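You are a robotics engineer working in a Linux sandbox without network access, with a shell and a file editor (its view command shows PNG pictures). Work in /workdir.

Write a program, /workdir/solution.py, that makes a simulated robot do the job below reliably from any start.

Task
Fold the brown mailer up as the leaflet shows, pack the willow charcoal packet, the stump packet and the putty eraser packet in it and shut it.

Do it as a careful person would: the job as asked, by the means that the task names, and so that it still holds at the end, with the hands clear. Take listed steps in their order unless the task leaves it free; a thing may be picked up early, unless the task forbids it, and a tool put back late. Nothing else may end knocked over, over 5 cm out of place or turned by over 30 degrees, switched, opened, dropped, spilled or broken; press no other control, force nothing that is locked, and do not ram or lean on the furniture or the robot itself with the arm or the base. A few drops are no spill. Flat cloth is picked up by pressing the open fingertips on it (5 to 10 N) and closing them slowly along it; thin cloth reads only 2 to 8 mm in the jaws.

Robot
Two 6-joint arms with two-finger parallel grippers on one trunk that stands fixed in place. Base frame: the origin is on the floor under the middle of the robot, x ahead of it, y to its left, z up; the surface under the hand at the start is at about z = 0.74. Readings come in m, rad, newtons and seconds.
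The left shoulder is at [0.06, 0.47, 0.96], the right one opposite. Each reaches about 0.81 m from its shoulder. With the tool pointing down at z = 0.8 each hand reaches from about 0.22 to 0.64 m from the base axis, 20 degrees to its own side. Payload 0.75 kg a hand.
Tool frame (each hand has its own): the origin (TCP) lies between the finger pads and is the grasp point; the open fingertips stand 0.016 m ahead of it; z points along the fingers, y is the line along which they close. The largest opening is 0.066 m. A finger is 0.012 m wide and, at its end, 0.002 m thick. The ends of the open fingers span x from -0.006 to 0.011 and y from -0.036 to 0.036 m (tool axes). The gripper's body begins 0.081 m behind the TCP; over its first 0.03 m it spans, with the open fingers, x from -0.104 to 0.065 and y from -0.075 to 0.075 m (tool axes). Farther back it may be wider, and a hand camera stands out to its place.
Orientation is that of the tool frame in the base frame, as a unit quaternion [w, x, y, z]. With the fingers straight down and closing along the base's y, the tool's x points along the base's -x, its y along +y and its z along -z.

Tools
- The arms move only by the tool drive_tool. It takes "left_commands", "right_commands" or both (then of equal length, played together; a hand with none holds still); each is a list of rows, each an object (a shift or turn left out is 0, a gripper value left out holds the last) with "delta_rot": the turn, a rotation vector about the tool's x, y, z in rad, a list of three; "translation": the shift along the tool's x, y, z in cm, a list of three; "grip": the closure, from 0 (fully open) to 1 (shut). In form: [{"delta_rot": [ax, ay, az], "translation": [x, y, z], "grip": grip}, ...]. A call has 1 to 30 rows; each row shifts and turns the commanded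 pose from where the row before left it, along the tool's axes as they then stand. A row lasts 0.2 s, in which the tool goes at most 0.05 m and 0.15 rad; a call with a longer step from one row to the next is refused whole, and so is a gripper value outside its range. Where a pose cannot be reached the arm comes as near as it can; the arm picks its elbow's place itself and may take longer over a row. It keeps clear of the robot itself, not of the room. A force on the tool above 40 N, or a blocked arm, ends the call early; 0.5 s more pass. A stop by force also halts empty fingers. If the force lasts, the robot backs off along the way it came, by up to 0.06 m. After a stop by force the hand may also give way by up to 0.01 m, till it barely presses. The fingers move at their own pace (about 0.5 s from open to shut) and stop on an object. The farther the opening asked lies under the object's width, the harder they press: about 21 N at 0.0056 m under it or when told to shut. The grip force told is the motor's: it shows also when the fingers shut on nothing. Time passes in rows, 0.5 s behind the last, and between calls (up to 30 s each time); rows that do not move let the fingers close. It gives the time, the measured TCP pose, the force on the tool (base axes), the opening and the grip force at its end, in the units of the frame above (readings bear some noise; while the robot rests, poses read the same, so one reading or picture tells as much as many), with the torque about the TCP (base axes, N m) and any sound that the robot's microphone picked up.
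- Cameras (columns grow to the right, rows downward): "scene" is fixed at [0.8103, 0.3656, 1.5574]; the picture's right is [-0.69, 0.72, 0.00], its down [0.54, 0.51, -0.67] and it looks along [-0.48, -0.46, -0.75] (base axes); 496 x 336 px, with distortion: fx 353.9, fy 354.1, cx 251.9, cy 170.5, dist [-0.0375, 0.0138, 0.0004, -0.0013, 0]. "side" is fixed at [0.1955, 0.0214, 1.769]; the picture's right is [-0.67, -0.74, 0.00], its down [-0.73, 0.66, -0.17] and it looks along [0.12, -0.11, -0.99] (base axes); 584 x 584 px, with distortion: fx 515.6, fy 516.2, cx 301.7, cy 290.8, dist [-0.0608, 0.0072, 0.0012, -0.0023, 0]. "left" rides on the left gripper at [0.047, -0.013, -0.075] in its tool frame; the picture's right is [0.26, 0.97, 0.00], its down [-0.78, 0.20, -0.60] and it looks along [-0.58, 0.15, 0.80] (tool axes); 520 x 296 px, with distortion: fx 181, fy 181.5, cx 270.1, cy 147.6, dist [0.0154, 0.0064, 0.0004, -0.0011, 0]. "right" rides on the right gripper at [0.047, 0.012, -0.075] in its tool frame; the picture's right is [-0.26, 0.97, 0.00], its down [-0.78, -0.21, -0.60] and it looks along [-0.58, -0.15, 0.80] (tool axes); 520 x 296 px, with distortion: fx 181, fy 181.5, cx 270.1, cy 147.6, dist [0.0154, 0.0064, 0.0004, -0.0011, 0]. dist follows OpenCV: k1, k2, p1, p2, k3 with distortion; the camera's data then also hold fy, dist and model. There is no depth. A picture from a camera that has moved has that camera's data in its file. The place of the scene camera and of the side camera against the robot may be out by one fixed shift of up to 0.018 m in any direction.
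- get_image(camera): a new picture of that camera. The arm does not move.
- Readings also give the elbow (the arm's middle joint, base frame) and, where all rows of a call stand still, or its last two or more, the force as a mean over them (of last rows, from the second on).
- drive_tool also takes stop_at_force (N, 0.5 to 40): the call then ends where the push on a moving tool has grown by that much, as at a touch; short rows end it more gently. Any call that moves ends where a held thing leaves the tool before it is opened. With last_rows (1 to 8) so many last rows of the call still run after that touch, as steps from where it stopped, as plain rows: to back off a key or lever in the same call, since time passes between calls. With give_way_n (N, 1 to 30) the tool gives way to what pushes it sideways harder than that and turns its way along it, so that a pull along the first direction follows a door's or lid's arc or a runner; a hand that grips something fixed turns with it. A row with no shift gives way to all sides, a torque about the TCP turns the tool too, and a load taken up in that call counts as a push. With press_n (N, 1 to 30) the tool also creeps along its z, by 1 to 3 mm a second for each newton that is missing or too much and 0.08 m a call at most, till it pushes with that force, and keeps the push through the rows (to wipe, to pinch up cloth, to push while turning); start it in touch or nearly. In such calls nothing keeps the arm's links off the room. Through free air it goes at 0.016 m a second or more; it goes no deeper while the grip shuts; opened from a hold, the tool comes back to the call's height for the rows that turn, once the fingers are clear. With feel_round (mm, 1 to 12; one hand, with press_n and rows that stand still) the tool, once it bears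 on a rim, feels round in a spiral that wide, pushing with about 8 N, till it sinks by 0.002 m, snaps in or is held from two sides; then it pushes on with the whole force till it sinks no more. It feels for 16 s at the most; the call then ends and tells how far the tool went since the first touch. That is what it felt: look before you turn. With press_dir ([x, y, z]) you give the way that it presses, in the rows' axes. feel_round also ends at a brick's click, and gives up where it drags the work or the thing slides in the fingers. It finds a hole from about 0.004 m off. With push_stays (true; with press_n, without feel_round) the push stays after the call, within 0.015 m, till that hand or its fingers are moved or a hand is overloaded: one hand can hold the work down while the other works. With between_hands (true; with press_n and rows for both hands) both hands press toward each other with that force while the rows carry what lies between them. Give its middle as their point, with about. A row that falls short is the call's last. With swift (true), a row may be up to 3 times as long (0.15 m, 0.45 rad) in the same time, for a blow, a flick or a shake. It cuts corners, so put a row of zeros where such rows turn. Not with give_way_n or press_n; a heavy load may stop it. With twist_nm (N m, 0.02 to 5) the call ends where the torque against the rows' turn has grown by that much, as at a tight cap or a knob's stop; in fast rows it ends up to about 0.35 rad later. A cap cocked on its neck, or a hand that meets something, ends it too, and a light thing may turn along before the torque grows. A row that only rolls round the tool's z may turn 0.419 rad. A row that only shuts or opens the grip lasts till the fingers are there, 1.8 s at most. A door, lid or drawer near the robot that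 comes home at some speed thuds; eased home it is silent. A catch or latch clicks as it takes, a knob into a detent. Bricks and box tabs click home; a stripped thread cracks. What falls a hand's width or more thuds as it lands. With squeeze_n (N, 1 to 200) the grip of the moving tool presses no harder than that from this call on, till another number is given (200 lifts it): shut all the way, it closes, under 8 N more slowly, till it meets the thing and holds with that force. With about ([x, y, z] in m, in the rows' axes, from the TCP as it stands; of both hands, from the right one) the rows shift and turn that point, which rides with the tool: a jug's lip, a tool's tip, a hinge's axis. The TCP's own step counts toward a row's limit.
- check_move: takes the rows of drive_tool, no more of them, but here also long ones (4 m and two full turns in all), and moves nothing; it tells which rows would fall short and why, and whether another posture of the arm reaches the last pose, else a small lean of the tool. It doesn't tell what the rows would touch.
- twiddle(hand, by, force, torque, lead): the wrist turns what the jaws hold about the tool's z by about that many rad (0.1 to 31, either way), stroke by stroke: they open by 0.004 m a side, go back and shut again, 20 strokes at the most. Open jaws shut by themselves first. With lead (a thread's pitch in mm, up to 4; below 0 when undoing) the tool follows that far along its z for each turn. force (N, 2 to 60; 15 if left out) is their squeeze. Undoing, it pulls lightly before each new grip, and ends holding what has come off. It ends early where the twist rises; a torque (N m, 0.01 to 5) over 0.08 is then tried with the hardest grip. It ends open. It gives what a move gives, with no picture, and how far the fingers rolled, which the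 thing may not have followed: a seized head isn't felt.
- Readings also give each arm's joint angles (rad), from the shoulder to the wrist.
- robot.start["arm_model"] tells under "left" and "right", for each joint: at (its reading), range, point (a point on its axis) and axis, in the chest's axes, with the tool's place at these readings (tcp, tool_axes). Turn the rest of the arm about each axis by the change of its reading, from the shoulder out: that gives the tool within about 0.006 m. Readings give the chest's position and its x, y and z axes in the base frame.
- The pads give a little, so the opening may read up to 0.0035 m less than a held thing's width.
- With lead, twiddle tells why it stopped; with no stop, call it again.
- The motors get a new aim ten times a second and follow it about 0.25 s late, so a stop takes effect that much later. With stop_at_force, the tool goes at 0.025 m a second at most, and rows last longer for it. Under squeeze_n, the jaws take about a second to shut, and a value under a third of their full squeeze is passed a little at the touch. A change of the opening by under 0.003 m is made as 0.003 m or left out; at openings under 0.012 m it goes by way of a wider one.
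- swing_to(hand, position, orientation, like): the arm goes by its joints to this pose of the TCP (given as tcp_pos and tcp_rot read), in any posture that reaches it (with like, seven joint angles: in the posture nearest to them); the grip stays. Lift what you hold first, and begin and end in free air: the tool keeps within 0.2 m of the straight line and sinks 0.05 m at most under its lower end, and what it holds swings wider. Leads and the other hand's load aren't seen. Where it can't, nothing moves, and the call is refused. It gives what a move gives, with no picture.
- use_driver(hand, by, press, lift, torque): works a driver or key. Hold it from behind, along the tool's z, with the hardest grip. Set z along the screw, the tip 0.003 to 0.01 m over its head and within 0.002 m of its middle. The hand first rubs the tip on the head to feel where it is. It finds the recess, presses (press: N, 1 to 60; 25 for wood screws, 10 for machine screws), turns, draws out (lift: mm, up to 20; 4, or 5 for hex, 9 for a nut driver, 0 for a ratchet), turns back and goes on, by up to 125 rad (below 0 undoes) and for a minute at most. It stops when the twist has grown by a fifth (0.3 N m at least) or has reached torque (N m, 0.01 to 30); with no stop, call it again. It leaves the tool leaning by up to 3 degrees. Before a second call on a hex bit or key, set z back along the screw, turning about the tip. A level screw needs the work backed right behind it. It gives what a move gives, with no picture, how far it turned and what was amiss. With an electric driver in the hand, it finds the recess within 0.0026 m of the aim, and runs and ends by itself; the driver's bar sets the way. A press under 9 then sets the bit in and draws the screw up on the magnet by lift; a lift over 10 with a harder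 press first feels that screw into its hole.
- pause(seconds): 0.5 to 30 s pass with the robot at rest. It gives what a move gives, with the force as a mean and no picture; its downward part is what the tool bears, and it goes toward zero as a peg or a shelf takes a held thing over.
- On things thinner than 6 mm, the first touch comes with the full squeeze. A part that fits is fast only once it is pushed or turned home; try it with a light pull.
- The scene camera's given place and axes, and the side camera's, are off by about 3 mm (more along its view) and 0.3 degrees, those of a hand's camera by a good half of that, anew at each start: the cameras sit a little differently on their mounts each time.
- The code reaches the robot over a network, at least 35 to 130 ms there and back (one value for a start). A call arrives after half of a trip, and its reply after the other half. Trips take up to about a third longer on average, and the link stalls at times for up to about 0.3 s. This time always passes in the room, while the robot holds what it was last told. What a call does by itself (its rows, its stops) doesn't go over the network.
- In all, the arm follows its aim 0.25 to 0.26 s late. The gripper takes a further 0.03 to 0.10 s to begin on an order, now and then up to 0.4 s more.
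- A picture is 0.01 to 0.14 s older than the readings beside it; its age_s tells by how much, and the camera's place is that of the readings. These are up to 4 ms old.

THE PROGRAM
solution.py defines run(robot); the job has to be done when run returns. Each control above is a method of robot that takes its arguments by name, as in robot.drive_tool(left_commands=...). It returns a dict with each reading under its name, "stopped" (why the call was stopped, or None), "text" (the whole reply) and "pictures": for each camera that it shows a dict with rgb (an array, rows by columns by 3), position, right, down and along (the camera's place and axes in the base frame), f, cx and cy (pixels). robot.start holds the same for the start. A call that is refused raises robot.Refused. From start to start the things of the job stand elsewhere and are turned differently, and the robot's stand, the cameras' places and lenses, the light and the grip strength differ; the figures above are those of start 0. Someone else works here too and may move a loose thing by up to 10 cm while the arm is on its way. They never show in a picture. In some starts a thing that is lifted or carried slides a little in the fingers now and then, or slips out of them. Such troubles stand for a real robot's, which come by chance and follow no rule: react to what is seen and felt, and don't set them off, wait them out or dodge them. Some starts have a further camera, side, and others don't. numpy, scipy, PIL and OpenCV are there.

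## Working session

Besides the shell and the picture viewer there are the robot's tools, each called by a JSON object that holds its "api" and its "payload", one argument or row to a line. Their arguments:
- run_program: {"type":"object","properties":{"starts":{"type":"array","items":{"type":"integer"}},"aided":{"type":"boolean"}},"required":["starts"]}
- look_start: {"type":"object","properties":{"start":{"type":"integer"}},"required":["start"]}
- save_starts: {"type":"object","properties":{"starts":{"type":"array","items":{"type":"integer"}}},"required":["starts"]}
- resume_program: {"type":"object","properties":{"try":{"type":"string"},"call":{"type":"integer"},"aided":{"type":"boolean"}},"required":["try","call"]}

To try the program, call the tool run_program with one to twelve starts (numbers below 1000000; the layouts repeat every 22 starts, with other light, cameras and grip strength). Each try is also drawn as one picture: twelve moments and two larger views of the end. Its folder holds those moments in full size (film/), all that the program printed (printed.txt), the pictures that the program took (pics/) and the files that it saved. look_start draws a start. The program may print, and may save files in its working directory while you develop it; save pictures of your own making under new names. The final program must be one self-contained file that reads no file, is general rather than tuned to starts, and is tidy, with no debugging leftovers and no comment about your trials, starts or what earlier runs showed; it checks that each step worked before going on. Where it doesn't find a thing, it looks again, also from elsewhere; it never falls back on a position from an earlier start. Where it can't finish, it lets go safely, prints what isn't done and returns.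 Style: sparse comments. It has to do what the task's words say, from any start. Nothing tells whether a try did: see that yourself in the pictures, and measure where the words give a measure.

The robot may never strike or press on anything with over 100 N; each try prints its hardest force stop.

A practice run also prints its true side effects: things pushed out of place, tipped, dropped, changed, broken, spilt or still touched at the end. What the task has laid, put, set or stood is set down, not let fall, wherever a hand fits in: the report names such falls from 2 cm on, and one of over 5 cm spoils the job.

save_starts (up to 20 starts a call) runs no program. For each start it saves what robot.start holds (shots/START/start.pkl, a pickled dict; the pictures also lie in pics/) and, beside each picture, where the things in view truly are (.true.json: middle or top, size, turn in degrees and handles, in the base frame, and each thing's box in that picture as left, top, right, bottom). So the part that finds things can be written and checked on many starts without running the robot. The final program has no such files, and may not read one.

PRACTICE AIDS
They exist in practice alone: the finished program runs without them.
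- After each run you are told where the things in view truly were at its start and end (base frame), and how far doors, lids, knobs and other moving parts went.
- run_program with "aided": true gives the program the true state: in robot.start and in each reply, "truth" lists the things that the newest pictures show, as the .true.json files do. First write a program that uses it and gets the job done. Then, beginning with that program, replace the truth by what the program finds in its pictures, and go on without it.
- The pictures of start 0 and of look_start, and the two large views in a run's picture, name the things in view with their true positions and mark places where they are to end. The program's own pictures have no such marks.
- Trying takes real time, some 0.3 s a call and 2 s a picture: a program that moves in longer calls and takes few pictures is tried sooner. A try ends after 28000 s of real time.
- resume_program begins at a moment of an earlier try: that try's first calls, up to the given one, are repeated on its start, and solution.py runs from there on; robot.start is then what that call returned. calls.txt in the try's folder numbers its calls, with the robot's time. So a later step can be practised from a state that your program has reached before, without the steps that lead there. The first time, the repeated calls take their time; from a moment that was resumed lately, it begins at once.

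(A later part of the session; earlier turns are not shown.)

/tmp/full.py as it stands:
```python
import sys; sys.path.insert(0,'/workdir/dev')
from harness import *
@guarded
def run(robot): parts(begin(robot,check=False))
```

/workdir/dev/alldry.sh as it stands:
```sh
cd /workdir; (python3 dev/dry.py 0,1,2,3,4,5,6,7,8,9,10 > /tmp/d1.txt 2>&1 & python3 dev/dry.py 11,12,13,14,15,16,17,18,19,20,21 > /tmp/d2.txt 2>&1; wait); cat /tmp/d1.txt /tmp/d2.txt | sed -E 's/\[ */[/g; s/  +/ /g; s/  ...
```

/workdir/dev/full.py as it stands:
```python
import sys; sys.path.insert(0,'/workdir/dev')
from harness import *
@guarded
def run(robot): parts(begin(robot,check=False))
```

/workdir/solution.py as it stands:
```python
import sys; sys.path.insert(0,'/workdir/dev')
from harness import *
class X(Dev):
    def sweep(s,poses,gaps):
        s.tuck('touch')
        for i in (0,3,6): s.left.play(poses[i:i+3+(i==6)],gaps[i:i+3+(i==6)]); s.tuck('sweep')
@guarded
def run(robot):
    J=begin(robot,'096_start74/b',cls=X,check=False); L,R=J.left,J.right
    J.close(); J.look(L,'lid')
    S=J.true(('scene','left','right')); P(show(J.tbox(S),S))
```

```bash
cd /workdir; cp dev/full.py solution.py; time bash dev/alldry.sh
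```

```text
start 0 margins 15 21 17 9 12 17 16 14 15 16 17 26 14 14 14 14 14 14 14 time 1003
start 1 margins 16 21 16 18 17 11 13 21 17 17 26 14 14 14 14 14 14 8 time 974
start 2 margins 15 21 17 9 12 17 16 14 15 18 17 26 14 14 14 14 14 14 14 time 1001
start 3 margins 15 14 16 18 17 16 14 15 18 17 26 14 14 14 14 14 14 14 time 973
start 4 margins 15 14 16 18 17 16 9 22 11 17 26 14 14 14 14 14 14 13 time 971
start 5 margins 15 14 16 17 16 13 6 21 15 17 26 14 14 14 14 14 14 14 time 978
 right back ear right_ear/sweep_ear | room 5 [401. -99. 778.]
start 6 margins 15 21 17 9 12 17 16 14 15 14 17 26 14 14 14 14 14 14 14 time 993
start 7 margins 15 14 16 18 17 16 14 15 16 17 26 14 14 14 14 14 14 14 time 969
start 8 margins 24 15 21 17 9 12 17 16 14 15 18 17 26 14 14 14 14 14 14 14 time 1004
start 9 margins 15 14 16 18 17 16 14 15 22 17 26 14 14 14 14 14 14 14 time 966
start 10 margins 16 21 16 16 15 16 14 15 23 17 26 5 5 15 16 15 21 14 time 988
start 11 margins 15 14 16 18 17 16 14 15 16 17 26 14 14 14 14 14 14 14 time 973
start 12 margins 15 14 16 18 17 16 14 14 18 17 26 14 14 14 14 14 14 14 time 971
start 13 margins 15 14 16 16 15 15 11 14 14 17 26 14 14 14 14 8 8 12 time 1001
start 14 margins 16 21 16 17 16 11 9 21 18 17 26 14 14 14 14 14 14 8 time 974
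start 15 margins 24 15 21 17 9 12 17 16 13 14 21 17 26 14 14 14 14 14 14 12 time 1019
start 16 margins 15 21 17 9 12 17 16 14 15 14 17 26 14 14 14 14 14 14 14 time 990
start 17 margins 15 14 16 18 17 16 14 15 24 17 26 14 14 14 14 14 14 14 time 965
start 18 margins 16 21 12 18 17 4 4 7 10 10 9 17 13 13 13 13 15 16 10 time 988
 rolling in the left wall roll_side | room 5 [190. 230. 830.]
 rolling in the left wall let_go | room 3 [349. -67. 776.]
start 19 margins 15 14 16 18 17 16 14 15 15 17 26 14 14 14 14 15 26 14 time 972
start 20 margins 15 14 16 16 15 8 13 16 13 15 15 14 14 14 14 14 14 8 time 991
start 21 margins 15 14 16 16 15 14 5 14 10 17 26 14 14 14 14 14 14 8 time 969
 right back ear right_ear/sweep_ear | room 5 [353. -68. 778.]
real	2m17.740s
user	4m29.365s
sys	0m1.908s
```

{"api": "run_program", "payload": {
  "starts": [90,91,92,93,94,95,96,97,98,99,100,101],
  "aided": true
}}

```text
start 90: the program ran to its end; ended at 1208 s after 642 calls; force stops 1, the hardest at 40 N; side effects: none; picture: runs/098_start90/film.png
truly, at the start (base frame, m): brown mailer middle [0.344, 0.077, 0.741], turned -51.0 degrees; willow charcoal packet middle [0.464, -0.286, 0.766], turned -89.0 degrees; brown mailer inside top [0.347, 0.079, 0.743], turned -51.0 degrees; stump packet middle [0.379, -0.287, 0.766], turned -89.0 degrees; putty eraser packet middle [0.294, -0.288, 0.766], turned -89.0 degrees; brown mailer front wall middle [0.279, 0.025, 0.741], turned to 0.0 degrees (shut 90.0, open 0.0); goods board middle [0.379, -0.287, 0.749], turned -89.0 degrees; brown mailer left front ear middle [0.212, 0.109, 0.741], turned to -0.0 degrees (shut 90.0, open 0.0); brown mailer left outer wall middle [0.268, 0.17, 0.741], turned to -0.0 degrees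 (shut 90.0, open 0.0); brown mailer right front ear middle [0.348, -0.058, 0.741], turned to -0.0 degrees (shut 90.0, open 0.0); brown mailer back wall middle [0.408, 0.129, 0.741], turned to -0.0 degrees (shut 90.0, open 0.0); brown mailer right outer wall middle [0.419, -0.016, 0.741], turned to -0.0 degrees (shut 90.0, open 0.0); brown mailer left wall top middle [0.246, 0.197, 0.741], turned to -0.0 degrees (shut 90.0, open 0.0); brown mailer left back ear middle [0.339, 0.212, 0.741], turned to 0.0 degrees (shut 90.0, open 0.0); brown mailer right wall top middle [0.441, -0.043, 0.741], turned to -0.0 degrees (shut 90.0, open 0.0); brown mailer left inner wall middle [0.225, 0.223, 0.741], turned to -0.0 degrees (shut 90.0, open 0.0)
truly, at the end (base frame, m): brown mailer middle [0.385, 0.09, 0.741], turned -101.0 degrees; willow charcoal packet middle [0.379, 0.099, 0.751], turned -100.0 degrees; brown mailer inside top [0.389, 0.09, 0.743], turned -101.0 degrees; stump packet middle [0.378, 0.092, 0.767], turned -102.0 degrees; putty eraser packet middle [0.378, 0.094, 0.783], turned -102.0 degrees; goods board middle [0.379, -0.287, 0.749], turned -89.0 degrees
truly, parts that move: brown mailer front wall turns from 90 (shut) to 0 (open) degrees: 0 at the start, 0 to 145.5 on the way, 89.2 at the end; brown mailer left front ear turns from 90 (shut) to 0 (open) degrees: -0 at the start, -21.8 to 156.3 on the way, 89.4 at the end; brown mailer left outer wall turns from 90 (shut) to 0 (open) degrees: -0 at the start, -0 to 90.5 on the way, 89.6 at the end; brown mailer right front ear turns from 90 (shut) to 0 (open) degrees: -0 at the start, -20.7 to 154.7 on the way, 89.4 at the end; brown mailer back wall turns from 90 (shut) to 0 (open) degrees: -0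 at the start, -0 to 143.4 on the way, 91.2 at the end; brown mailer right outer wall turns from 90 (shut) to 0 (open) degrees: -0 at the start, -0 to 90.5 on the way, 89.6 at the end; brown mailer left wall top turns from 90 (shut) to 0 (open) degrees: -0 at the start, -0 to 98.6 on the way, 90.2 at the end; brown mailer left back ear turns from 90 (shut) to 0 (open) degrees: 0 at the start, -23.6 to 154.5 on the way, 89.5 at the end
rolling in the left wall: the left arm was held up (stopped in row 1 (left hand): the force on the tool passed its limit at 40 N (the readings are from after the stop); the commanded pose is now the measured one)

start 91: the program ran to its end; ended at 1130 s after 577 calls; force stops 0; side effects: none; picture: runs/098_start91/film.png
truly, at the start (base frame, m): brown mailer middle [0.35, 0.109, 0.741], turned -90.0 degrees; willow charcoal packet middle [0.382, -0.224, 0.766], turned 31.0 degrees; brown mailer inside top [0.354, 0.109, 0.743], turned -90.0 degrees; stump packet middle [0.426, -0.297, 0.766], turned 31.0 degrees; putty eraser packet middle [0.47, -0.37, 0.766], turned 31.0 degrees; brown mailer right front ear middle [0.269, 0.001, 0.741], turned to -0.0 degrees (shut 90.0, open 0.0); brown mailer right outer wall middle [0.351, -0.011, 0.741], turned to -0.0 degrees (shut 90.0, open 0.0); brown mailer front wall middle [0.267, 0.108, 0.741], turned to 0.0 degrees (shut 90.0, open 0.0); goods board middle [0.426, -0.297, 0.749], turned 31.0 degrees; brown mailer right wall top middle [0.351, -0.046, 0.741], turned to -0.0 degrees (shut 90.0, open 0.0); brown mailer right inner wall middle [0.351, -0.08, 0.741], turned to -0.0 degrees (shut 90.0, open 0.0); brown mailer right back ear middle [0.432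, 0.002, 0.741], turned to 0.0 degrees (shut 90.0, open 0.0); brown mailer back wall middle [0.433, 0.109, 0.741], turned to -0.0 degrees (shut 90.0, open 0.0); brown mailer left front ear middle [0.268, 0.216, 0.741], turned to -0.0 degrees (shut 90.0, open 0.0); brown mailer left outer wall middle [0.349, 0.229, 0.741], turned to -0.0 degrees (shut 90.0, open 0.0); brown mailer right lid wing middle [0.515, 0.01, 0.741], turned to 0.0 degrees (shut 90.0, open 0.0)
truly, at the end (base frame, m): brown mailer middle [0.381, 0.108, 0.741], turned -90.0 degrees; willow charcoal packet middle [0.375, 0.11, 0.751], turned -90.0 degrees; brown mailer inside top [0.385, 0.108, 0.743], turned -90.0 degrees; stump packet middle [0.376, 0.105, 0.767], turned -90.0 degrees; putty eraser packet middle [0.375, 0.11, 0.783], turned -91.0 degrees; goods board middle [0.426, -0.297, 0.749], turned 31.0 degrees; brown mailer left wall top middle [0.381, 0.193, 0.804], turned to 92.6 degrees (shut 90.0, open 0.0); brown mailer left front ear middle [0.352, 0.193, 0.772], turned to 89.4 degrees (shut 90.0, open 0.0); brown mailer left outer wall middle [0.381, 0.197, 0.773], turned to 89.6 degrees (shut 90.0, open 0.0); brown mailer left inner wall middle [0.381, 0.19, 0.774], turned to 86.7 degrees (shut 90.0, open 0.0)
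truly, parts that move: brown mailer right front ear turns from 90 (shut) to 0 (open) degrees: -0 at the start, -21.4 to 155.8 on the way, 89.4 at the end; brown mailer right outer wall turns from 90 (shut) to 0 (open) degrees: -0 at the start, -0 to 90.5 on the way, 89.6 at the end; brown mailer front wall turns from 90 (shut) to 0 (open) degrees: 0 at the start, 0 to 145.8 on the way, 89.2 at the end; brown mailer right wall top turns from 90 (shut) to 0 (open) degrees: -0 at the start, -0.1 to 98.8 on the way, 85.2 at the end; brown mailer right inner wall turns from 90 (shut) to 0 (open) degrees: -0 at the start, -0 to 110 on the way, 94.1 at the end; brown mailer right back ear turns from 90 (shut) to 0 (open) degrees: 0 at the start, -11.2 to 152 on the way, 89.5 at the end; brown mailer back wall turns from 90 (shut) to 0 (open) degrees: -0 at the start, -0.1 to 143.2 on the way, 91.2 at the end; brown mailer left front ear turns from 90 (shut) to 0 (open) degrees: -0 at the start, -24.4 to 151.2 on the way, 89.4 at the end

start 92: the program ran to its end; ended at 1134 s after 566 calls; force stops 0; side effects: none; picture: runs/098_start92/film.png
truly, at the start (base frame, m): brown mailer middle [0.397, 0.272, 0.741], turned -61.0 degrees; willow charcoal packet middle [0.517, -0.208, 0.766], turned -102.0 degrees; brown mailer inside top [0.401, 0.274, 0.743], turned -61.0 degrees; stump packet middle [0.434, -0.19, 0.766], turned -102.0 degrees; putty eraser packet middle [0.351, -0.172, 0.766], turned -102.0 degrees; brown mailer right front ear middle [0.377, 0.139, 0.741], turned to -0.0 degrees (shut 90.0, open 0.0); brown mailer front wall middle [0.325, 0.233, 0.741], turned to 0.0 degrees (shut 90.0, open 0.0); brown mailer right outer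 wall middle [0.455, 0.167, 0.741], turned to -0.0 degrees (shut 90.0, open 0.0); brown mailer right wall top middle [0.471, 0.136, 0.741], turned to -0.0 degrees (shut 90.0, open 0.0); brown mailer right inner wall middle [0.488, 0.107, 0.741], turned to -0.0 degrees (shut 90.0, open 0.0); brown mailer left front ear middle [0.274, 0.328, 0.741], turned to -0.0 degrees (shut 90.0, open 0.0); goods board middle [0.434, -0.19, 0.749], turned -102.0 degrees; brown mailer right back ear middle [0.52, 0.217, 0.741], turned to 0.0 degrees (shut 90.0, open 0.0); brown mailer back wall middle [0.47, 0.312, 0.741], turned to -0.0 degrees (shut 90.0, open 0.0); brown mailer left outer wall middle [0.34, 0.378, 0.741], turned to -0.0 degrees (shut 90.0, open 0.0); brown mailer left wall top middle [0.323, 0.408, 0.741], turned to -0.0 degrees (shut 90.0, open 0.0)
truly, at the end (base frame, m): brown mailer middle [0.372, 0.097, 0.741], turned -99.0 degrees; willow charcoal packet middle [0.366, 0.102, 0.751], turned -99.0 degrees; stump packet middle [0.366, 0.101, 0.767], turned -99.0 degrees; putty eraser packet middle [0.366, 0.102, 0.783], turned -99.0 degrees; brown mailer left wall top middle [0.385, 0.181, 0.804], turned to 94.7 degrees (shut 90.0, open 0.0); brown mailer left front ear middle [0.356, 0.186, 0.772], turned to 89.5 degrees (shut 90.0, open 0.0)
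truly, parts that move: brown mailer right front ear turns from 90 (shut) to 0 (open) degrees: -0 at the start, -20.6 to 154.1 on the way, 89.4 at the end; brown mailer front wall turns from 90 (shut) to 0 (open) degrees: 0 at the start, -1 to 145.5 on the way, 89.2 at the end; brown mailer right outer wall turns from 90 (shut) to 0 (open) degrees: -0 at the start, -0 to 90.5 on the way, 89.6 at the end; brown mailer right wall top turns from 90 (shut) to 0 (open) degrees: -0 at the start, -0 to 98.5 on the way, 89.7 at the end; brown mailer right inner wall turns from 90 (shut) to 0 (open) degrees: -0 at the start, -0 to 109.3 on the way, 89.7 at the end; brown mailer left front ear turns from 90 (shut) to 0 (open) degrees: -0 at the start, -22.1 to 158.6 on the way, 89.5 at the end; brown mailer right back ear turns from 90 (shut) to 0 (open) degrees: 0 at the start, -11.4 to 162.9 on the way, 89.5 at the end; brown mailer back wall turns from 90 (shut) to 0 (open) degrees: -0 at the start, -0 to 143 on the way, 91.2 at the end

start 93: the program ran to its end; ended at 1112 s after 562 calls; force stops 0; side effects: none; picture: runs/098_start93/film.png
truly, at the start (base frame, m): brown mailer middle [0.404, 0.217, 0.741], turned -92.0 degrees; willow charcoal packet middle [0.368, -0.125, 0.766], turned 8.0 degrees; brown mailer inside top [0.408, 0.216, 0.743], turned -92.0 degrees; stump packet middle [0.379, -0.21, 0.766], turned 8.0 degrees; putty eraser packet middle [0.39, -0.294, 0.766], turned 8.0 degrees; brown mailer right front ear middle [0.318, 0.112, 0.741], turned to -0.0 degrees (shut 90.0, open 0.0); brown mailer right outer wall middle [0.399, 0.097, 0.741], turned to -0.0 degrees (shut 90.0, open 0.0); brown mailer right wall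 top middle [0.398, 0.062, 0.741], turned to -0.0 degrees (shut 90.0, open 0.0); brown mailer right inner wall middle [0.397, 0.028, 0.741], turned to -0.0 degrees (shut 90.0, open 0.0); brown mailer front wall middle [0.321, 0.22, 0.741], turned to 0.0 degrees (shut 90.0, open 0.0); brown mailer right back ear middle [0.481, 0.106, 0.741], turned to 0.0 degrees (shut 90.0, open 0.0); brown mailer back wall middle [0.487, 0.213, 0.741], turned to -0.0 degrees (shut 90.0, open 0.0); brown mailer left front ear middle [0.326, 0.327, 0.741], turned to -0.0 degrees (shut 90.0, open 0.0); goods board middle [0.379, -0.21, 0.749], turned 8.0 degrees; brown mailer right lid wing middle [0.564, 0.11, 0.741], turned to 0.0 degrees (shut 90.0, open 0.0); brown mailer left outer wall middle [0.408, 0.336, 0.741], turned to -0.0 degrees (shut 90.0, open 0.0)
truly, at the end (base frame, m): brown mailer middle [0.367, 0.114, 0.741], turned -90.0 degrees; willow charcoal packet middle [0.362, 0.115, 0.751], turned 91.0 degrees; brown mailer inside top [0.371, 0.114, 0.743], turned -90.0 degrees; stump packet middle [0.364, 0.118, 0.767], turned -90.0 degrees; putty eraser packet middle [0.362, 0.116, 0.783], turned -90.0 degrees; brown mailer left wall top middle [0.367, 0.2, 0.804], turned to 93.6 degrees (shut 90.0, open 0.0); brown mailer left front ear middle [0.337, 0.199, 0.772], turned to 89.5 degrees (shut 90.0, open 0.0); brown mailer left outer wall middle [0.367, 0.203, 0.773], turned to 89.6 degrees (shut 90.0, open 0.0); brown mailer left inner wall middle [0.367, 0.196, 0.773], turned to 85.7 degrees (shut 90.0, open 0.0); brown mailer left lid wing middle [0.368, 0.19, 0.779], turned to 92.8 degrees (shut 90.0, open 0.0); goods board middle [0.379, -0.21, 0.749], turned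 8.0 degrees; brown mailer left back ear middle [0.395, 0.199, 0.771], turned to 89.5 degrees (shut 90.0, open 0.0)
truly, parts that move: brown mailer right front ear turns from 90 (shut) to 0 (open) degrees: -0 at the start, -20.7 to 154.9 on the way, 89.4 at the end; brown mailer right outer wall turns from 90 (shut) to 0 (open) degrees: -0 at the start, -0 to 90.5 on the way, 89.6 at the end; brown mailer right wall top turns from 90 (shut) to 0 (open) degrees: -0 at the start, -0.1 to 98.4 on the way, 90.4 at the end; brown mailer right inner wall turns from 90 (shut) to 0 (open) degrees: -0 at the start, -0 to 109.7 on the way, 89 at the end; brown mailer front wall turns from 90 (shut) to 0 (open) degrees: 0 at the start, 0 to 145.5 on the way, 89.2 at the end; brown mailer right back ear turns from 90 (shut) to 0 (open) degrees: 0 at the start, -10.6 to 157.4 on the way, 89.5 at the end; brown mailer back wall turns from 90 (shut) to 0 (open) degrees: -0 at the start, -0 to 142.8 on the way, 91.2 at the end; brown mailer left front ear turns from 90 (shut) to 0 (open) degrees: -0 at the start, -22.7 to 157.5 on the way, 89.5 at the end

start 94: the program ran to its end; ended at 1086 s after 552 calls; force stops 0; side effects: none; picture: runs/098_start94/film.png
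truly, at the start (base frame, m): brown mailer middle [0.311, 0.045, 0.741], turned -90.0 degrees; willow charcoal packet middle [0.506, -0.397, 0.766], turned -151.0 degrees; brown mailer inside top [0.315, 0.045, 0.743], turned -90.0 degrees; stump packet middle [0.464, -0.323, 0.766], turned -151.0 degrees; putty eraser packet middle [0.422, -0.249, 0.766], turned -151.0 degrees; brown mailer right outer wall middle [0.311, -0.075, 0.741], turned to -0.0 degrees (shut 90.0, open 0.0); brown mailer right front ear middle [0.23, -0.063, 0.741], turned to -0.0 degrees (shut 90.0, open 0.0); brown mailer front wall middle [0.229, 0.045, 0.741], turned to 0.0 degrees (shut 90.0, open 0.0); brown mailer right wall top middle [0.311, -0.11, 0.741], turned to -0.0 degrees (shut 90.0, open 0.0); brown mailer right back ear middle [0.393, -0.063, 0.741], turned to 0.0 degrees (shut 90.0, open 0.0); brown mailer right inner wall middle [0.311, -0.144, 0.741], turned to -0.0 degrees (shut 90.0, open 0.0); brown mailer back wall middle [0.395, 0.044, 0.741], turned to -0.0 degrees (shut 90.0, open 0.0); goods board middle [0.464, -0.323, 0.749], turned -151.0 degrees; brown mailer left front ear middle [0.23, 0.152, 0.741], turned to -0.0 degrees (shut 90.0, open 0.0); brown mailer left outer wall middle [0.311, 0.165, 0.741], turned to -0.0 degrees (shut 90.0, open 0.0); brown mailer right lid wing middle [0.476, -0.056, 0.741], turned to 0.0 degrees (shut 90.0, open 0.0)
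truly, at the end (base frame, m): brown mailer middle [0.362, 0.101, 0.741], turned -101.0 degrees; willow charcoal packet middle [0.356, 0.106, 0.751], turned 80.0 degrees; brown mailer inside top [0.366, 0.1, 0.743], turned -101.0 degrees; stump packet middle [0.356, 0.102, 0.767], turned 80.0 degrees; putty eraser packet middle [0.357, 0.101, 0.783], turned 80.0 degrees; goods board middle [0.464, -0.323, 0.749], turned -151.0 degrees
truly, parts that move: brown mailer right outer wall turns from 90 (shut) to 0 (open) degrees: -0 at the start, -0 to 90.5 on the way, 89.6 at the end; brown mailer right front ear turns from 90 (shut) to 0 (open) degrees: -0 at the start, -17.3 to 153.7 on the way, 89.4 at the end; brown mailer front wall turns from 90 (shut) to 0 (open) degrees: 0 at the start, -1.5 to 144.2 on the way, 89.2 at the end; brown mailer right wall top turns from 90 (shut) to 0 (open) degrees: -0 at the start, -0 to 98.8 on the way, 94.1 at the end; brown mailer right back ear turns from 90 (shut) to 0 (open) degrees: 0 at the start, -9.5 to 155.8 on the way, 89.5 at the end; brown mailer right inner wall turns from 90 (shut) to 0 (open) degrees: -0 at the start, -0.3 to 109.1 on the way, 85.2 at the end; brown mailer back wall turns from 90 (shut) to 0 (open) degrees: -0 at the start, -0 to 141.8 on the way, 91.2 at the end; brown mailer left front ear turns from 90 (shut) to 0 (open) degrees: -0 at the start, -20.9 to 153.6 on the way, 89.4 at the end

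start 95: the program ran to its end; ended at 1130 s after 581 calls; force stops 0; side effects: none; picture: runs/098_start95/film.png
truly, at the start (base frame, m): brown mailer middle [0.399, 0.201, 0.741], turned -68.0 degrees; willow charcoal packet middle [0.345, -0.272, 0.766], turned 97.0 degrees; brown mailer inside top [0.403, 0.202, 0.743], turned -68.0 degrees; stump packet middle [0.429, -0.262, 0.766], turned 97.0 degrees; putty eraser packet middle [0.514, -0.251, 0.766], turned 97.0 degrees; brown mailer front wall middle [0.323, 0.17, 0.741], turned to 0.0 degrees (shut 90.0, open 0.0); brown mailer right front ear middle [0.364, 0.071, 0.741], turned to -0.0 degrees (shut 90.0, open 0.0); goods board middle [0.429, -0.262, 0.749], turned 97.0 degrees; brown mailer right outer wall middle [0.444, 0.09, 0.741], turned to -0.0 degrees (shut 90.0, open 0.0); brown mailer left front ear middle [0.283, 0.27, 0.741], turned to -0.0 degrees (shut 90.0, open 0.0); brown mailer right wall top middle [0.457, 0.057, 0.741], turned to -0.0 degrees (shut 90.0, open 0.0); brown mailer left outer wall middle [0.354, 0.312, 0.741], turned to -0.0 degrees (shut 90.0, open 0.0); brown mailer back wall middle [0.476, 0.232, 0.741], turned to -0.0 degrees (shut 90.0, open 0.0); brown mailer right inner wall middle [0.47, 0.026, 0.741], turned to -0.0 degrees (shut 90.0, open 0.0); brown mailer right back ear middle [0.515, 0.132, 0.741], turned to 0.0 degrees (shut 90.0, open 0.0); brown mailer left wall top middle [0.341, 0.344, 0.741], turned to -0.0 degrees (shut 90.0, open 0.0)
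truly, at the end (base frame, m): brown mailer middle [0.385, 0.096, 0.741], turned -90.0 degrees; willow charcoal packet middle [0.378, 0.099, 0.751], turned 91.0 degrees; brown mailer inside top [0.389, 0.096, 0.743], turned -90.0 degrees; stump packet middle [0.378, 0.097, 0.767], turned 90.0 degrees; putty eraser packet middle [0.38, 0.096, 0.783], turned 90.0 degrees; goods board middle [0.429, -0.262, 0.749], turned 97.0 degrees
truly, parts that move: brown mailer front wall turns from 90 (shut) to 0 (open) degrees: 0 at the start, 0 to 145.2 on the way, 89.2 at the end; brown mailer right front ear turns from 90 (shut) to 0 (open) degrees: -0 at the start, -19.8 to 156.7 on the way, 89.5 at the end; brown mailer right outer wall turns from 90 (shut) to 0 (open) degrees: -0 at the start, -0 to 90.5 on the way, 89.6 at the end; brown mailer left front ear turns from 90 (shut) to 0 (open) degrees: -0 at the start, -21 to 159.2 on the way, 89.4 at the end; brown mailer right wall top turns from 90 (shut) to 0 (open) degrees: -0 at the start, -0.1 to 98.7 on the way, 94.1 at the end; brown mailer left outer wall turns from 90 (shut) to 0 (open) degrees: -0 at the start, -0 to 90.6 on the way, 89.6 at the end; brown mailer back wall turns from 90 (shut) to 0 (open) degrees: -0 at the start, -0 to 143.3 on the way, 91.2 at the end; brown mailer right inner wall turns from 90 (shut) to 0 (open) degrees: -0 at the start, -0 to 109.8 on the way, 85.2 at the end

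start 96: the program ran to its end; ended at 1182 s after 597 calls; force stops 0; side effects: none; picture: runs/098_start96/film.png
truly, at the start (base frame, m): brown mailer middle [0.353, 0.026, 0.741], turned -128.0 degrees; willow charcoal packet middle [0.334, -0.309, 0.766], turned 94.0 degrees; brown mailer inside top [0.356, 0.023, 0.743], turned -128.0 degrees; stump packet middle [0.419, -0.303, 0.766], turned 94.0 degrees; putty eraser packet middle [0.504, -0.297, 0.766], turned 94.0 degrees; brown mailer front wall middle [0.288, 0.077, 0.741], turned to 0.0 degrees (shut 90.0, open 0.0); brown mailer back wall middle [0.419, -0.026, 0.741], turned to -0.0 degrees (shut 90.0, open 0.0); brown mailer left outer wall middle [0.427, 0.12, 0.741], turned to -0.0 degrees (shut 90.0, open 0.0); brown mailer right outer wall middle [0.279, -0.068, 0.741], turned to -0.0 degrees (shut 90.0, open 0.0); brown mailer left front ear middle [0.355, 0.161, 0.741], turned to -0.0 degrees (shut 90.0, open 0.0); brown mailer left back ear middle [0.484, 0.06, 0.741], turned to 0.0 degrees (shut 90.0, open 0.0); brown mailer right front ear middle [0.223, -0.008, 0.741], turned to -0.0 degrees (shut 90.0, open 0.0); brown mailer right back ear middle [0.351, -0.109, 0.741], turned to 0.0 degrees (shut 90.0, open 0.0); brown mailer left wall top middle [0.449, 0.148, 0.741], turned to -0.0 degrees (shut 90.0, open 0.0); brown mailer right wall top middle [0.257, -0.096, 0.741], turned to -0.0 degrees (shut 90.0, open 0.0); brown mailer lid middle [0.482, -0.076, 0.741], turned to -0.0 degrees (shut 90.0, open 0.0)
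truly, at the end (base frame, m): brown mailer middle [0.385, 0.098, 0.741], turned -90.0 degrees; willow charcoal packet middle [0.379, 0.102, 0.751], turned 91.0 degrees; stump packet middle [0.381, 0.097, 0.767], turned 90.0 degrees; putty eraser packet middle [0.38, 0.098, 0.783], turned 90.0 degrees; goods board middle [0.419, -0.303, 0.749], turned 94.0 degrees; brown mailer left wall top middle [0.385, 0.183, 0.804], turned to 93.7 degrees (shut 90.0, open 0.0)
truly, parts that move: brown mailer front wall turns from 90 (shut) to 0 (open) degrees: 0 at the start, 0 to 146.1 on the way, 89.2 at the end; brown mailer back wall turns from 90 (shut) to 0 (open) degrees: -0 at the start, -0 to 143.2 on the way, 91.2 at the end; brown mailer left outer wall turns from 90 (shut) to 0 (open) degrees: -0 at the start, -0 to 90.5 on the way, 89.6 at the end; brown mailer right outer wall turns from 90 (shut) to 0 (open) degrees: -0 at the start, -0 to 90.5 on the way, 89.6 at the end; brown mailer left front ear turns from 90 (shut) to 0 (open) degrees: -0 at the start, -24.4 to 155.4 on the way, 89.5 at the end; brown mailer left back ear turns from 90 (shut) to 0 (open) degrees: 0 at the start, -24.2 to 154.1 on the way, 89.5 at the end; brown mailer right front ear turns from 90 (shut) to 0 (open) degrees: -0 at the start, -22.1 to 155.6 on the way, 89.5 at the end; brown mailer right back ear turns from 90 (shut) to 0 (open) degrees: 0 at the start, -11.4 to 159.2 on the way, 89.5 at the end

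start 97: the program ran to its end; ended at 1114 s after 575 calls; force stops 0; side effects: none; picture: runs/098_start97/film.png
truly, at the start (base frame, m): brown mailer middle [0.35, 0.115, 0.741], turned -91.0 degrees; willow charcoal packet middle [0.405, -0.318, 0.766], turned 128.0 degrees; brown mailer inside top [0.354, 0.115, 0.743], turned -91.0 degrees; stump packet middle [0.472, -0.266, 0.766], turned 128.0 degrees; putty eraser packet middle [0.539, -0.213, 0.766], turned 128.0 degrees; brown mailer right outer wall middle [0.347, -0.005, 0.741], turned to -0.0 degrees (shut 90.0, open 0.0); brown mailer front wall middle [0.267, 0.117, 0.741], turned to 0.0 degrees (shut 90.0, open 0.0); goods board middle [0.472, -0.266, 0.749], turned 128.0 degrees; brown mailer right front ear middle [0.266, 0.01, 0.741], turned to -0.0 degrees (shut 90.0, open 0.0); brown mailer back wall middle [0.433, 0.113, 0.741], turned to -0.0 degrees (shut 90.0, open 0.0); brown mailer right back ear middle [0.429, 0.006, 0.741], turned to 0.0 degrees (shut 90.0, open 0.0); brown mailer right wall top middle [0.346, -0.04, 0.741], turned to -0.0 degrees (shut 90.0, open 0.0); brown mailer right inner wall middle [0.345, -0.073, 0.741], turned to -0.0 degrees (shut 90.0, open 0.0); brown mailer left outer wall middle [0.353, 0.235, 0.741], turned to -0.0 degrees (shut 90.0, open 0.0); brown mailer right lid wing middle [0.512, 0.011, 0.741], turned to 0.0 degrees (shut 90.0, open 0.0); brown mailer lid middle [0.514, 0.111, 0.741], turned to -0.0 degrees (shut 90.0, open 0.0)
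truly, at the end (base frame, m): brown mailer middle [0.401, 0.089, 0.741], turned -91.0 degrees; willow charcoal packet middle [0.394, 0.093, 0.751], turned 90.0 degrees; brown mailer inside top [0.405, 0.089, 0.743], turned -91.0 degrees; stump packet middle [0.394, 0.091, 0.767], turned 90.0 degrees; putty eraser packet middle [0.393, 0.093, 0.783], turned 90.0 degrees; goods board middle [0.472, -0.266, 0.749], turned 128.0 degrees
truly, parts that move: brown mailer right outer wall turns from 90 (shut) to 0 (open) degrees: -0 at the start, -0 to 90.5 on the way, 89.6 at the end; brown mailer front wall turns from 90 (shut) to 0 (open) degrees: 0 at the start, 0 to 145.9 on the way, 89.2 at the end; brown mailer right front ear turns from 90 (shut) to 0 (open) degrees: -0 at the start, -21.7 to 155.8 on the way, 89.5 at the end; brown mailer back wall turns from 90 (shut) to 0 (open) degrees: -0 at the start, -0 to 142.7 on the way, 91.2 at the end; brown mailer right back ear turns from 90 (shut) to 0 (open) degrees: 0 at the start, -10.3 to 166.3 on the way, 89.5 at the end; brown mailer right wall top turns from 90 (shut) to 0 (open) degrees: -0 at the start, -0 to 98.5 on the way, 93.9 at the end; brown mailer right inner wall turns from 90 (shut) to 0 (open) degrees: -0 at the start, -0 to 108.2 on the way, 85.4 at the end; brown mailer left outer wall turns from 90 (shut) to 0 (open) degrees: -0 at the start, -0 to 90.5 on the way, 89.6 at the end

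start 98: the program ran to its end; ended at 1205 s after 609 calls; force stops 0; side effects: none; picture: runs/098_start98/film.png
truly, at the start (base frame, m): brown mailer middle [0.347, 0.24, 0.741], turned -87.0 degrees; willow charcoal packet middle [0.527, -0.07, 0.766], turned -18.0 degrees; brown mailer inside top [0.351, 0.24, 0.743], turned -87.0 degrees; stump packet middle [0.501, -0.151, 0.766], turned -18.0 degrees; putty eraser packet middle [0.474, -0.231, 0.766], turned -18.0 degrees; brown mailer right outer wall middle [0.353, 0.12, 0.741], turned to -0.0 degrees (shut 90.0, open 0.0); brown mailer right front ear middle [0.271, 0.129, 0.741], turned to -0.0 degrees (shut 90.0, open 0.0); brown mailer right wall top middle [0.355, 0.086, 0.741], turned to -0.0 degrees (shut 90.0, open 0.0); brown mailer right inner wall middle [0.356, 0.052, 0.741], turned to -0.0 degrees (shut 90.0, open 0.0); brown mailer front wall middle [0.265, 0.236, 0.741], turned to 0.0 degrees (shut 90.0, open 0.0); brown mailer right back ear middle [0.434, 0.137, 0.741], turned to 0.0 degrees (shut 90.0, open 0.0); brown mailer back wall middle [0.43, 0.244, 0.741], turned to -0.0 degrees (shut 90.0, open 0.0); brown mailer right lid wing middle [0.516, 0.148, 0.741], turned to 0.0 degrees (shut 90.0, open 0.0); brown mailer left front ear middle [0.261, 0.344, 0.741], turned to -0.0 degrees (shut 90.0, open 0.0); brown mailer left outer wall middle [0.341, 0.36, 0.741], turned to -0.0 degrees (shut 90.0, open 0.0); brown mailer lid middle [0.511, 0.248, 0.741], turned to -0.0 degrees (shut 90.0, open 0.0)
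truly, at the end (base frame, m): brown mailer middle [0.4, 0.095, 0.741], turned -97.0 degrees; willow charcoal packet middle [0.393, 0.096, 0.751], turned 82.0 degrees; brown mailer inside top [0.404, 0.095, 0.743], turned -97.0 degrees; stump packet middle [0.392, 0.101, 0.767], turned 83.0 degrees; putty eraser packet middle [0.389, 0.095, 0.783], turned -97.0 degrees
truly, parts that move: brown mailer right outer wall turns from 90 (shut) to 0 (open) degrees: -0 at the start, -0 to 90.5 on the way, 89.6 at the end; brown mailer right front ear turns from 90 (shut) to 0 (open) degrees: -0 at the start, -17.9 to 155.6 on the way, 89.5 at the end; brown mailer right wall top turns from 90 (shut) to 0 (open) degrees: -0 at the start, -0 to 98.7 on the way, 93.8 at the end; brown mailer right inner wall turns from 90 (shut) to 0 (open) degrees: -0 at the start, -0 to 109.5 on the way, 85.5 at the end; brown mailer front wall turns from 90 (shut) to 0 (open) degrees: 0 at the start, 0 to 144.4 on the way, 89.2 at the end; brown mailer right back ear turns from 90 (shut) to 0 (open) degrees: 0 at the start, -10.7 to 158.9 on the way, 89.5 at the end; brown mailer back wall turns from 90 (shut) to 0 (open) degrees: -0 at the start, -0 to 142.8 on the way, 91.2 at the end; brown mailer right lid wing turns from 90 (shut) to 0 (open) degrees: 0 at the start, 0 to 151.3 on the way, 90.2 at the end

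start 99: the program ran to its end; ended at 1177 s after 596 calls; force stops 0; side effects: none; picture: runs/098_start99/film.png
truly, at the start (base frame, m): brown mailer middle [0.404, 0.123, 0.741], turned -85.0 degrees; willow charcoal packet middle [0.483, -0.391, 0.766], turned -137.0 degrees; brown mailer inside top [0.408, 0.124, 0.743], turned -85.0 degrees; stump packet middle [0.425, -0.329, 0.766], turned -137.0 degrees; putty eraser packet middle [0.367, -0.267, 0.766], turned -137.0 degrees; brown mailer front wall middle [0.322, 0.117, 0.741], turned to 0.0 degrees (shut 90.0, open 0.0); brown mailer right front ear middle [0.332, 0.01, 0.741], turned to -0.0 degrees (shut 90.0, open 0.0); brown mailer right outer wall middle [0.414, 0.004, 0.741], turned to -0.0 degrees (shut 90.0, open 0.0); brown mailer left front ear middle [0.314, 0.224, 0.741], turned to -0.0 degrees (shut 90.0, open 0.0); brown mailer right wall top middle [0.417, -0.031, 0.741], turned to -0.0 degrees (shut 90.0, open 0.0); brown mailer back wall middle [0.487, 0.13, 0.741], turned to -0.0 degrees (shut 90.0, open 0.0); brown mailer left outer wall middle [0.394, 0.243, 0.741], turned to -0.0 degrees (shut 90.0, open 0.0); goods board middle [0.425, -0.329, 0.749], turned -137.0 degrees; brown mailer right back ear middle [0.494, 0.023, 0.741], turned to 0.0 degrees (shut 90.0, open 0.0); brown mailer right inner wall middle [0.42, -0.065, 0.741], turned to -0.0 degrees (shut 90.0, open 0.0); brown mailer left wall top middle [0.391, 0.278, 0.741], turned to -0.0 degrees (shut 90.0, open 0.0)
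truly, at the end (base frame, m): brown mailer middle [0.38, 0.098, 0.741], turned -98.0 degrees; willow charcoal packet middle [0.374, 0.102, 0.751], turned -98.0 degrees; brown mailer inside top [0.384, 0.097, 0.743], turned -98.0 degrees; stump packet middle [0.374, 0.105, 0.767], turned 82.0 degrees; putty eraser packet middle [0.373, 0.102, 0.783], turned 82.0 degrees; goods board middle [0.425, -0.329, 0.749], turned -137.0 degrees; brown mailer left wall top middle [0.391, 0.182, 0.804], turned to 94.3 degrees (shut 90.0, open 0.0)
truly, parts that move: brown mailer front wall turns from 90 (shut) to 0 (open) degrees: 0 at the start, -0.9 to 145.4 on the way, 89.2 at the end; brown mailer right front ear turns from 90 (shut) to 0 (open) degrees: -0 at the start, -20.5 to 155.1 on the way, 89.5 at the end; brown mailer right outer wall turns from 90 (shut) to 0 (open) degrees: -0 at the start, -0 to 90.5 on the way, 89.6 at the end; brown mailer left front ear turns from 90 (shut) to 0 (open) degrees: -0 at the start, -21.1 to 159.9 on the way, 89.5 at the end; brown mailer right wall top turns from 90 (shut) to 0 (open) degrees: -0 at the start, -0.1 to 98.5 on the way, 93.7 at the end; brown mailer back wall turns from 90 (shut) to 0 (open) degrees: -0 at the start, -0 to 143.1 on the way, 91.2 at the end; brown mailer left outer wall turns from 90 (shut) to 0 (open) degrees: -0 at the start, -0 to 90.6 on the way, 89.6 at the end; brown mailer right back ear turns from 90 (shut) to 0 (open) degrees: 0 at the start, -11.3 to 152.8 on the way, 89.5 at the end

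start 100: the program ran to its end; ended at 1110 s after 553 calls; force stops 0; side effects: none; picture: runs/098_start100/film.png
truly, at the start (base frame, m): brown mailer middle [0.353, 0.142, 0.741], turned -91.0 degrees; willow charcoal packet middle [0.337, -0.182, 0.766], turned 25.0 degrees; brown mailer inside top [0.357, 0.142, 0.743], turned -91.0 degrees; stump packet middle [0.372, -0.26, 0.766], turned 25.0 degrees; putty eraser packet middle [0.408, -0.337, 0.766], turned 25.0 degrees; goods board middle [0.372, -0.26, 0.749], turned 25.0 degrees; brown mailer right inner wall middle [0.349, -0.046, 0.741], turned to -0.0 degrees (shut 90.0, open 0.0); brown mailer right wall top middle [0.35, -0.013, 0.741], turned to -0.0 degrees (shut 90.0, open 0.0); brown mailer right front ear middle [0.269, 0.037, 0.741], turned to -0.0 degrees (shut 90.0, open 0.0); brown mailer front wall middle [0.27, 0.144, 0.741], turned to 0.0 degrees (shut 90.0, open 0.0); brown mailer right outer wall middle [0.35, 0.022, 0.741], turned to -0.0 degrees (shut 90.0, open 0.0); brown mailer right back ear middle [0.432, 0.033, 0.741], turned to 0.0 degrees (shut 90.0, open 0.0); brown mailer back wall middle [0.436, 0.14, 0.741], turned to -0.0 degrees (shut 90.0, open 0.0); brown mailer left front ear middle [0.274, 0.252, 0.741], turned to -0.0 degrees (shut 90.0, open 0.0); brown mailer right lid wing middle [0.515, 0.038, 0.741], turned to 0.0 degrees (shut 90.0, open 0.0); brown mailer left outer wall middle [0.356, 0.262, 0.741], turned to -0.0 degrees (shut 90.0, open 0.0)
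truly, at the end (base frame, m): brown mailer middle [0.368, 0.096, 0.741], turned -100.0 degrees; willow charcoal packet middle [0.362, 0.097, 0.751], turned -99.0 degrees; brown mailer inside top [0.372, 0.095, 0.743], turned -100.0 degrees; stump packet middle [0.362, 0.094, 0.767], turned -100.0 degrees; putty eraser packet middle [0.36, 0.096, 0.783], turned -100.0 degrees; goods board middle [0.372, -0.26, 0.749], turned 25.0 degrees; brown mailer left wall top middle [0.383, 0.18, 0.804], turned to 94.6 degrees (shut 90.0, open 0.0)
truly, parts that move: brown mailer right inner wall turns from 90 (shut) to 0 (open) degrees: -0 at the start, -0.1 to 109.5 on the way, 93.6 at the end; brown mailer right wall top turns from 90 (shut) to 0 (open) degrees: -0 at the start, -0 to 98.7 on the way, 85.7 at the end; brown mailer right front ear turns from 90 (shut) to 0 (open) degrees: -0 at the start, -19.5 to 154.4 on the way, 89.5 at the end; brown mailer front wall turns from 90 (shut) to 0 (open) degrees: 0 at the start, 0 to 145.1 on the way, 89.2 at the end; brown mailer right outer wall turns from 90 (shut) to 0 (open) degrees: -0 at the start, -0 to 90.5 on the way, 89.6 at the end; brown mailer right back ear turns from 90 (shut) to 0 (open) degrees: 0 at the start, -10 to 152.4 on the way, 89.5 at the end; brown mailer back wall turns from 90 (shut) to 0 (open) degrees: -0 at the start, -0 to 142.3 on the way, 91.2 at the end; brown mailer left front ear turns from 90 (shut) to 0 (open) degrees: -0 at the start, -21.4 to 157.7 on the way, 89.4 at the end

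start 101: the program ran to its end; ended at 1132 s after 591 calls; force stops 0; side effects: none; picture: runs/098_start101/film.png
truly, at the start (base frame, m): brown mailer middle [0.404, 0.253, 0.741], turned -87.0 degrees; willow charcoal packet middle [0.52, -0.228, 0.766], turned -165.0 degrees; brown mailer inside top [0.408, 0.254, 0.743], turned -87.0 degrees; stump packet middle [0.498, -0.146, 0.766], turned -165.0 degrees; putty eraser packet middle [0.476, -0.064, 0.766], turned -165.0 degrees; brown mailer front wall middle [0.321, 0.249, 0.741], turned to 0.0 degrees (shut 90.0, open 0.0); brown mailer right front ear middle [0.327, 0.142, 0.741], turned to -0.0 degrees (shut 90.0, open 0.0); brown mailer right outer wall middle [0.409, 0.134, 0.741], turned to -0.0 degrees (shut 90.0, open 0.0); brown mailer right inner wall middle [0.413, 0.065, 0.741], turned to -0.0 degrees (shut 90.0, open 0.0); brown mailer right wall top middle [0.411, 0.099, 0.741], turned to -0.0 degrees (shut 90.0, open 0.0); brown mailer back wall middle [0.487, 0.258, 0.741], turned to -0.0 degrees (shut 90.0, open 0.0); brown mailer left front ear middle [0.317, 0.357, 0.741], turned to -0.0 degrees (shut 90.0, open 0.0); goods board middle [0.498, -0.146, 0.749], turned -165.0 degrees; brown mailer right back ear middle [0.49, 0.15, 0.741], turned to 0.0 degrees (shut 90.0, open 0.0); brown mailer left outer wall middle [0.398, 0.373, 0.741], turned to -0.0 degrees (shut 90.0, open 0.0); brown mailer left back ear middle [0.48, 0.365, 0.741], turned to 0.0 degrees (shut 90.0, open 0.0)
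truly, at the end (base frame, m): brown mailer middle [0.345, 0.084, 0.741], turned -97.0 degrees; willow charcoal packet middle [0.338, 0.089, 0.751], turned -97.0 degrees; brown mailer inside top [0.349, 0.084, 0.743], turned -97.0 degrees; stump packet middle [0.339, 0.09, 0.767], turned -97.0 degrees; putty eraser packet middle [0.337, 0.093, 0.783], turned -97.0 degrees
truly, parts that move: brown mailer front wall turns from 90 (shut) to 0 (open) degrees: 0 at the start, 0 to 144.4 on the way, 89.2 at the end; brown mailer right front ear turns from 90 (shut) to 0 (open) degrees: -0 at the start, -17.7 to 154.9 on the way, 89.4 at the end; brown mailer right outer wall turns from 90 (shut) to 0 (open) degrees: -0 at the start, -0 to 90.5 on the way, 89.6 at the end; brown mailer right inner wall turns from 90 (shut) to 0 (open) degrees: -0 at the start, -0 to 109.6 on the way, 91.9 at the end; brown mailer right wall top turns from 90 (shut) to 0 (open) degrees: -0 at the start, -0 to 98.5 on the way, 87.5 at the end; brown mailer back wall turns from 90 (shut) to 0 (open) degrees: -0 at the start, -0 to 142.1 on the way, 91.2 at the end; brown mailer left front ear turns from 90 (shut) to 0 (open) degrees: -0 at the start, -20.8 to 153.6 on the way, 89.4 at the end; brown mailer right back ear turns from 90 (shut) to 0 (open) degrees: 0 at the start, -9.3 to 158.5 on the way, 89.5 at the end
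```

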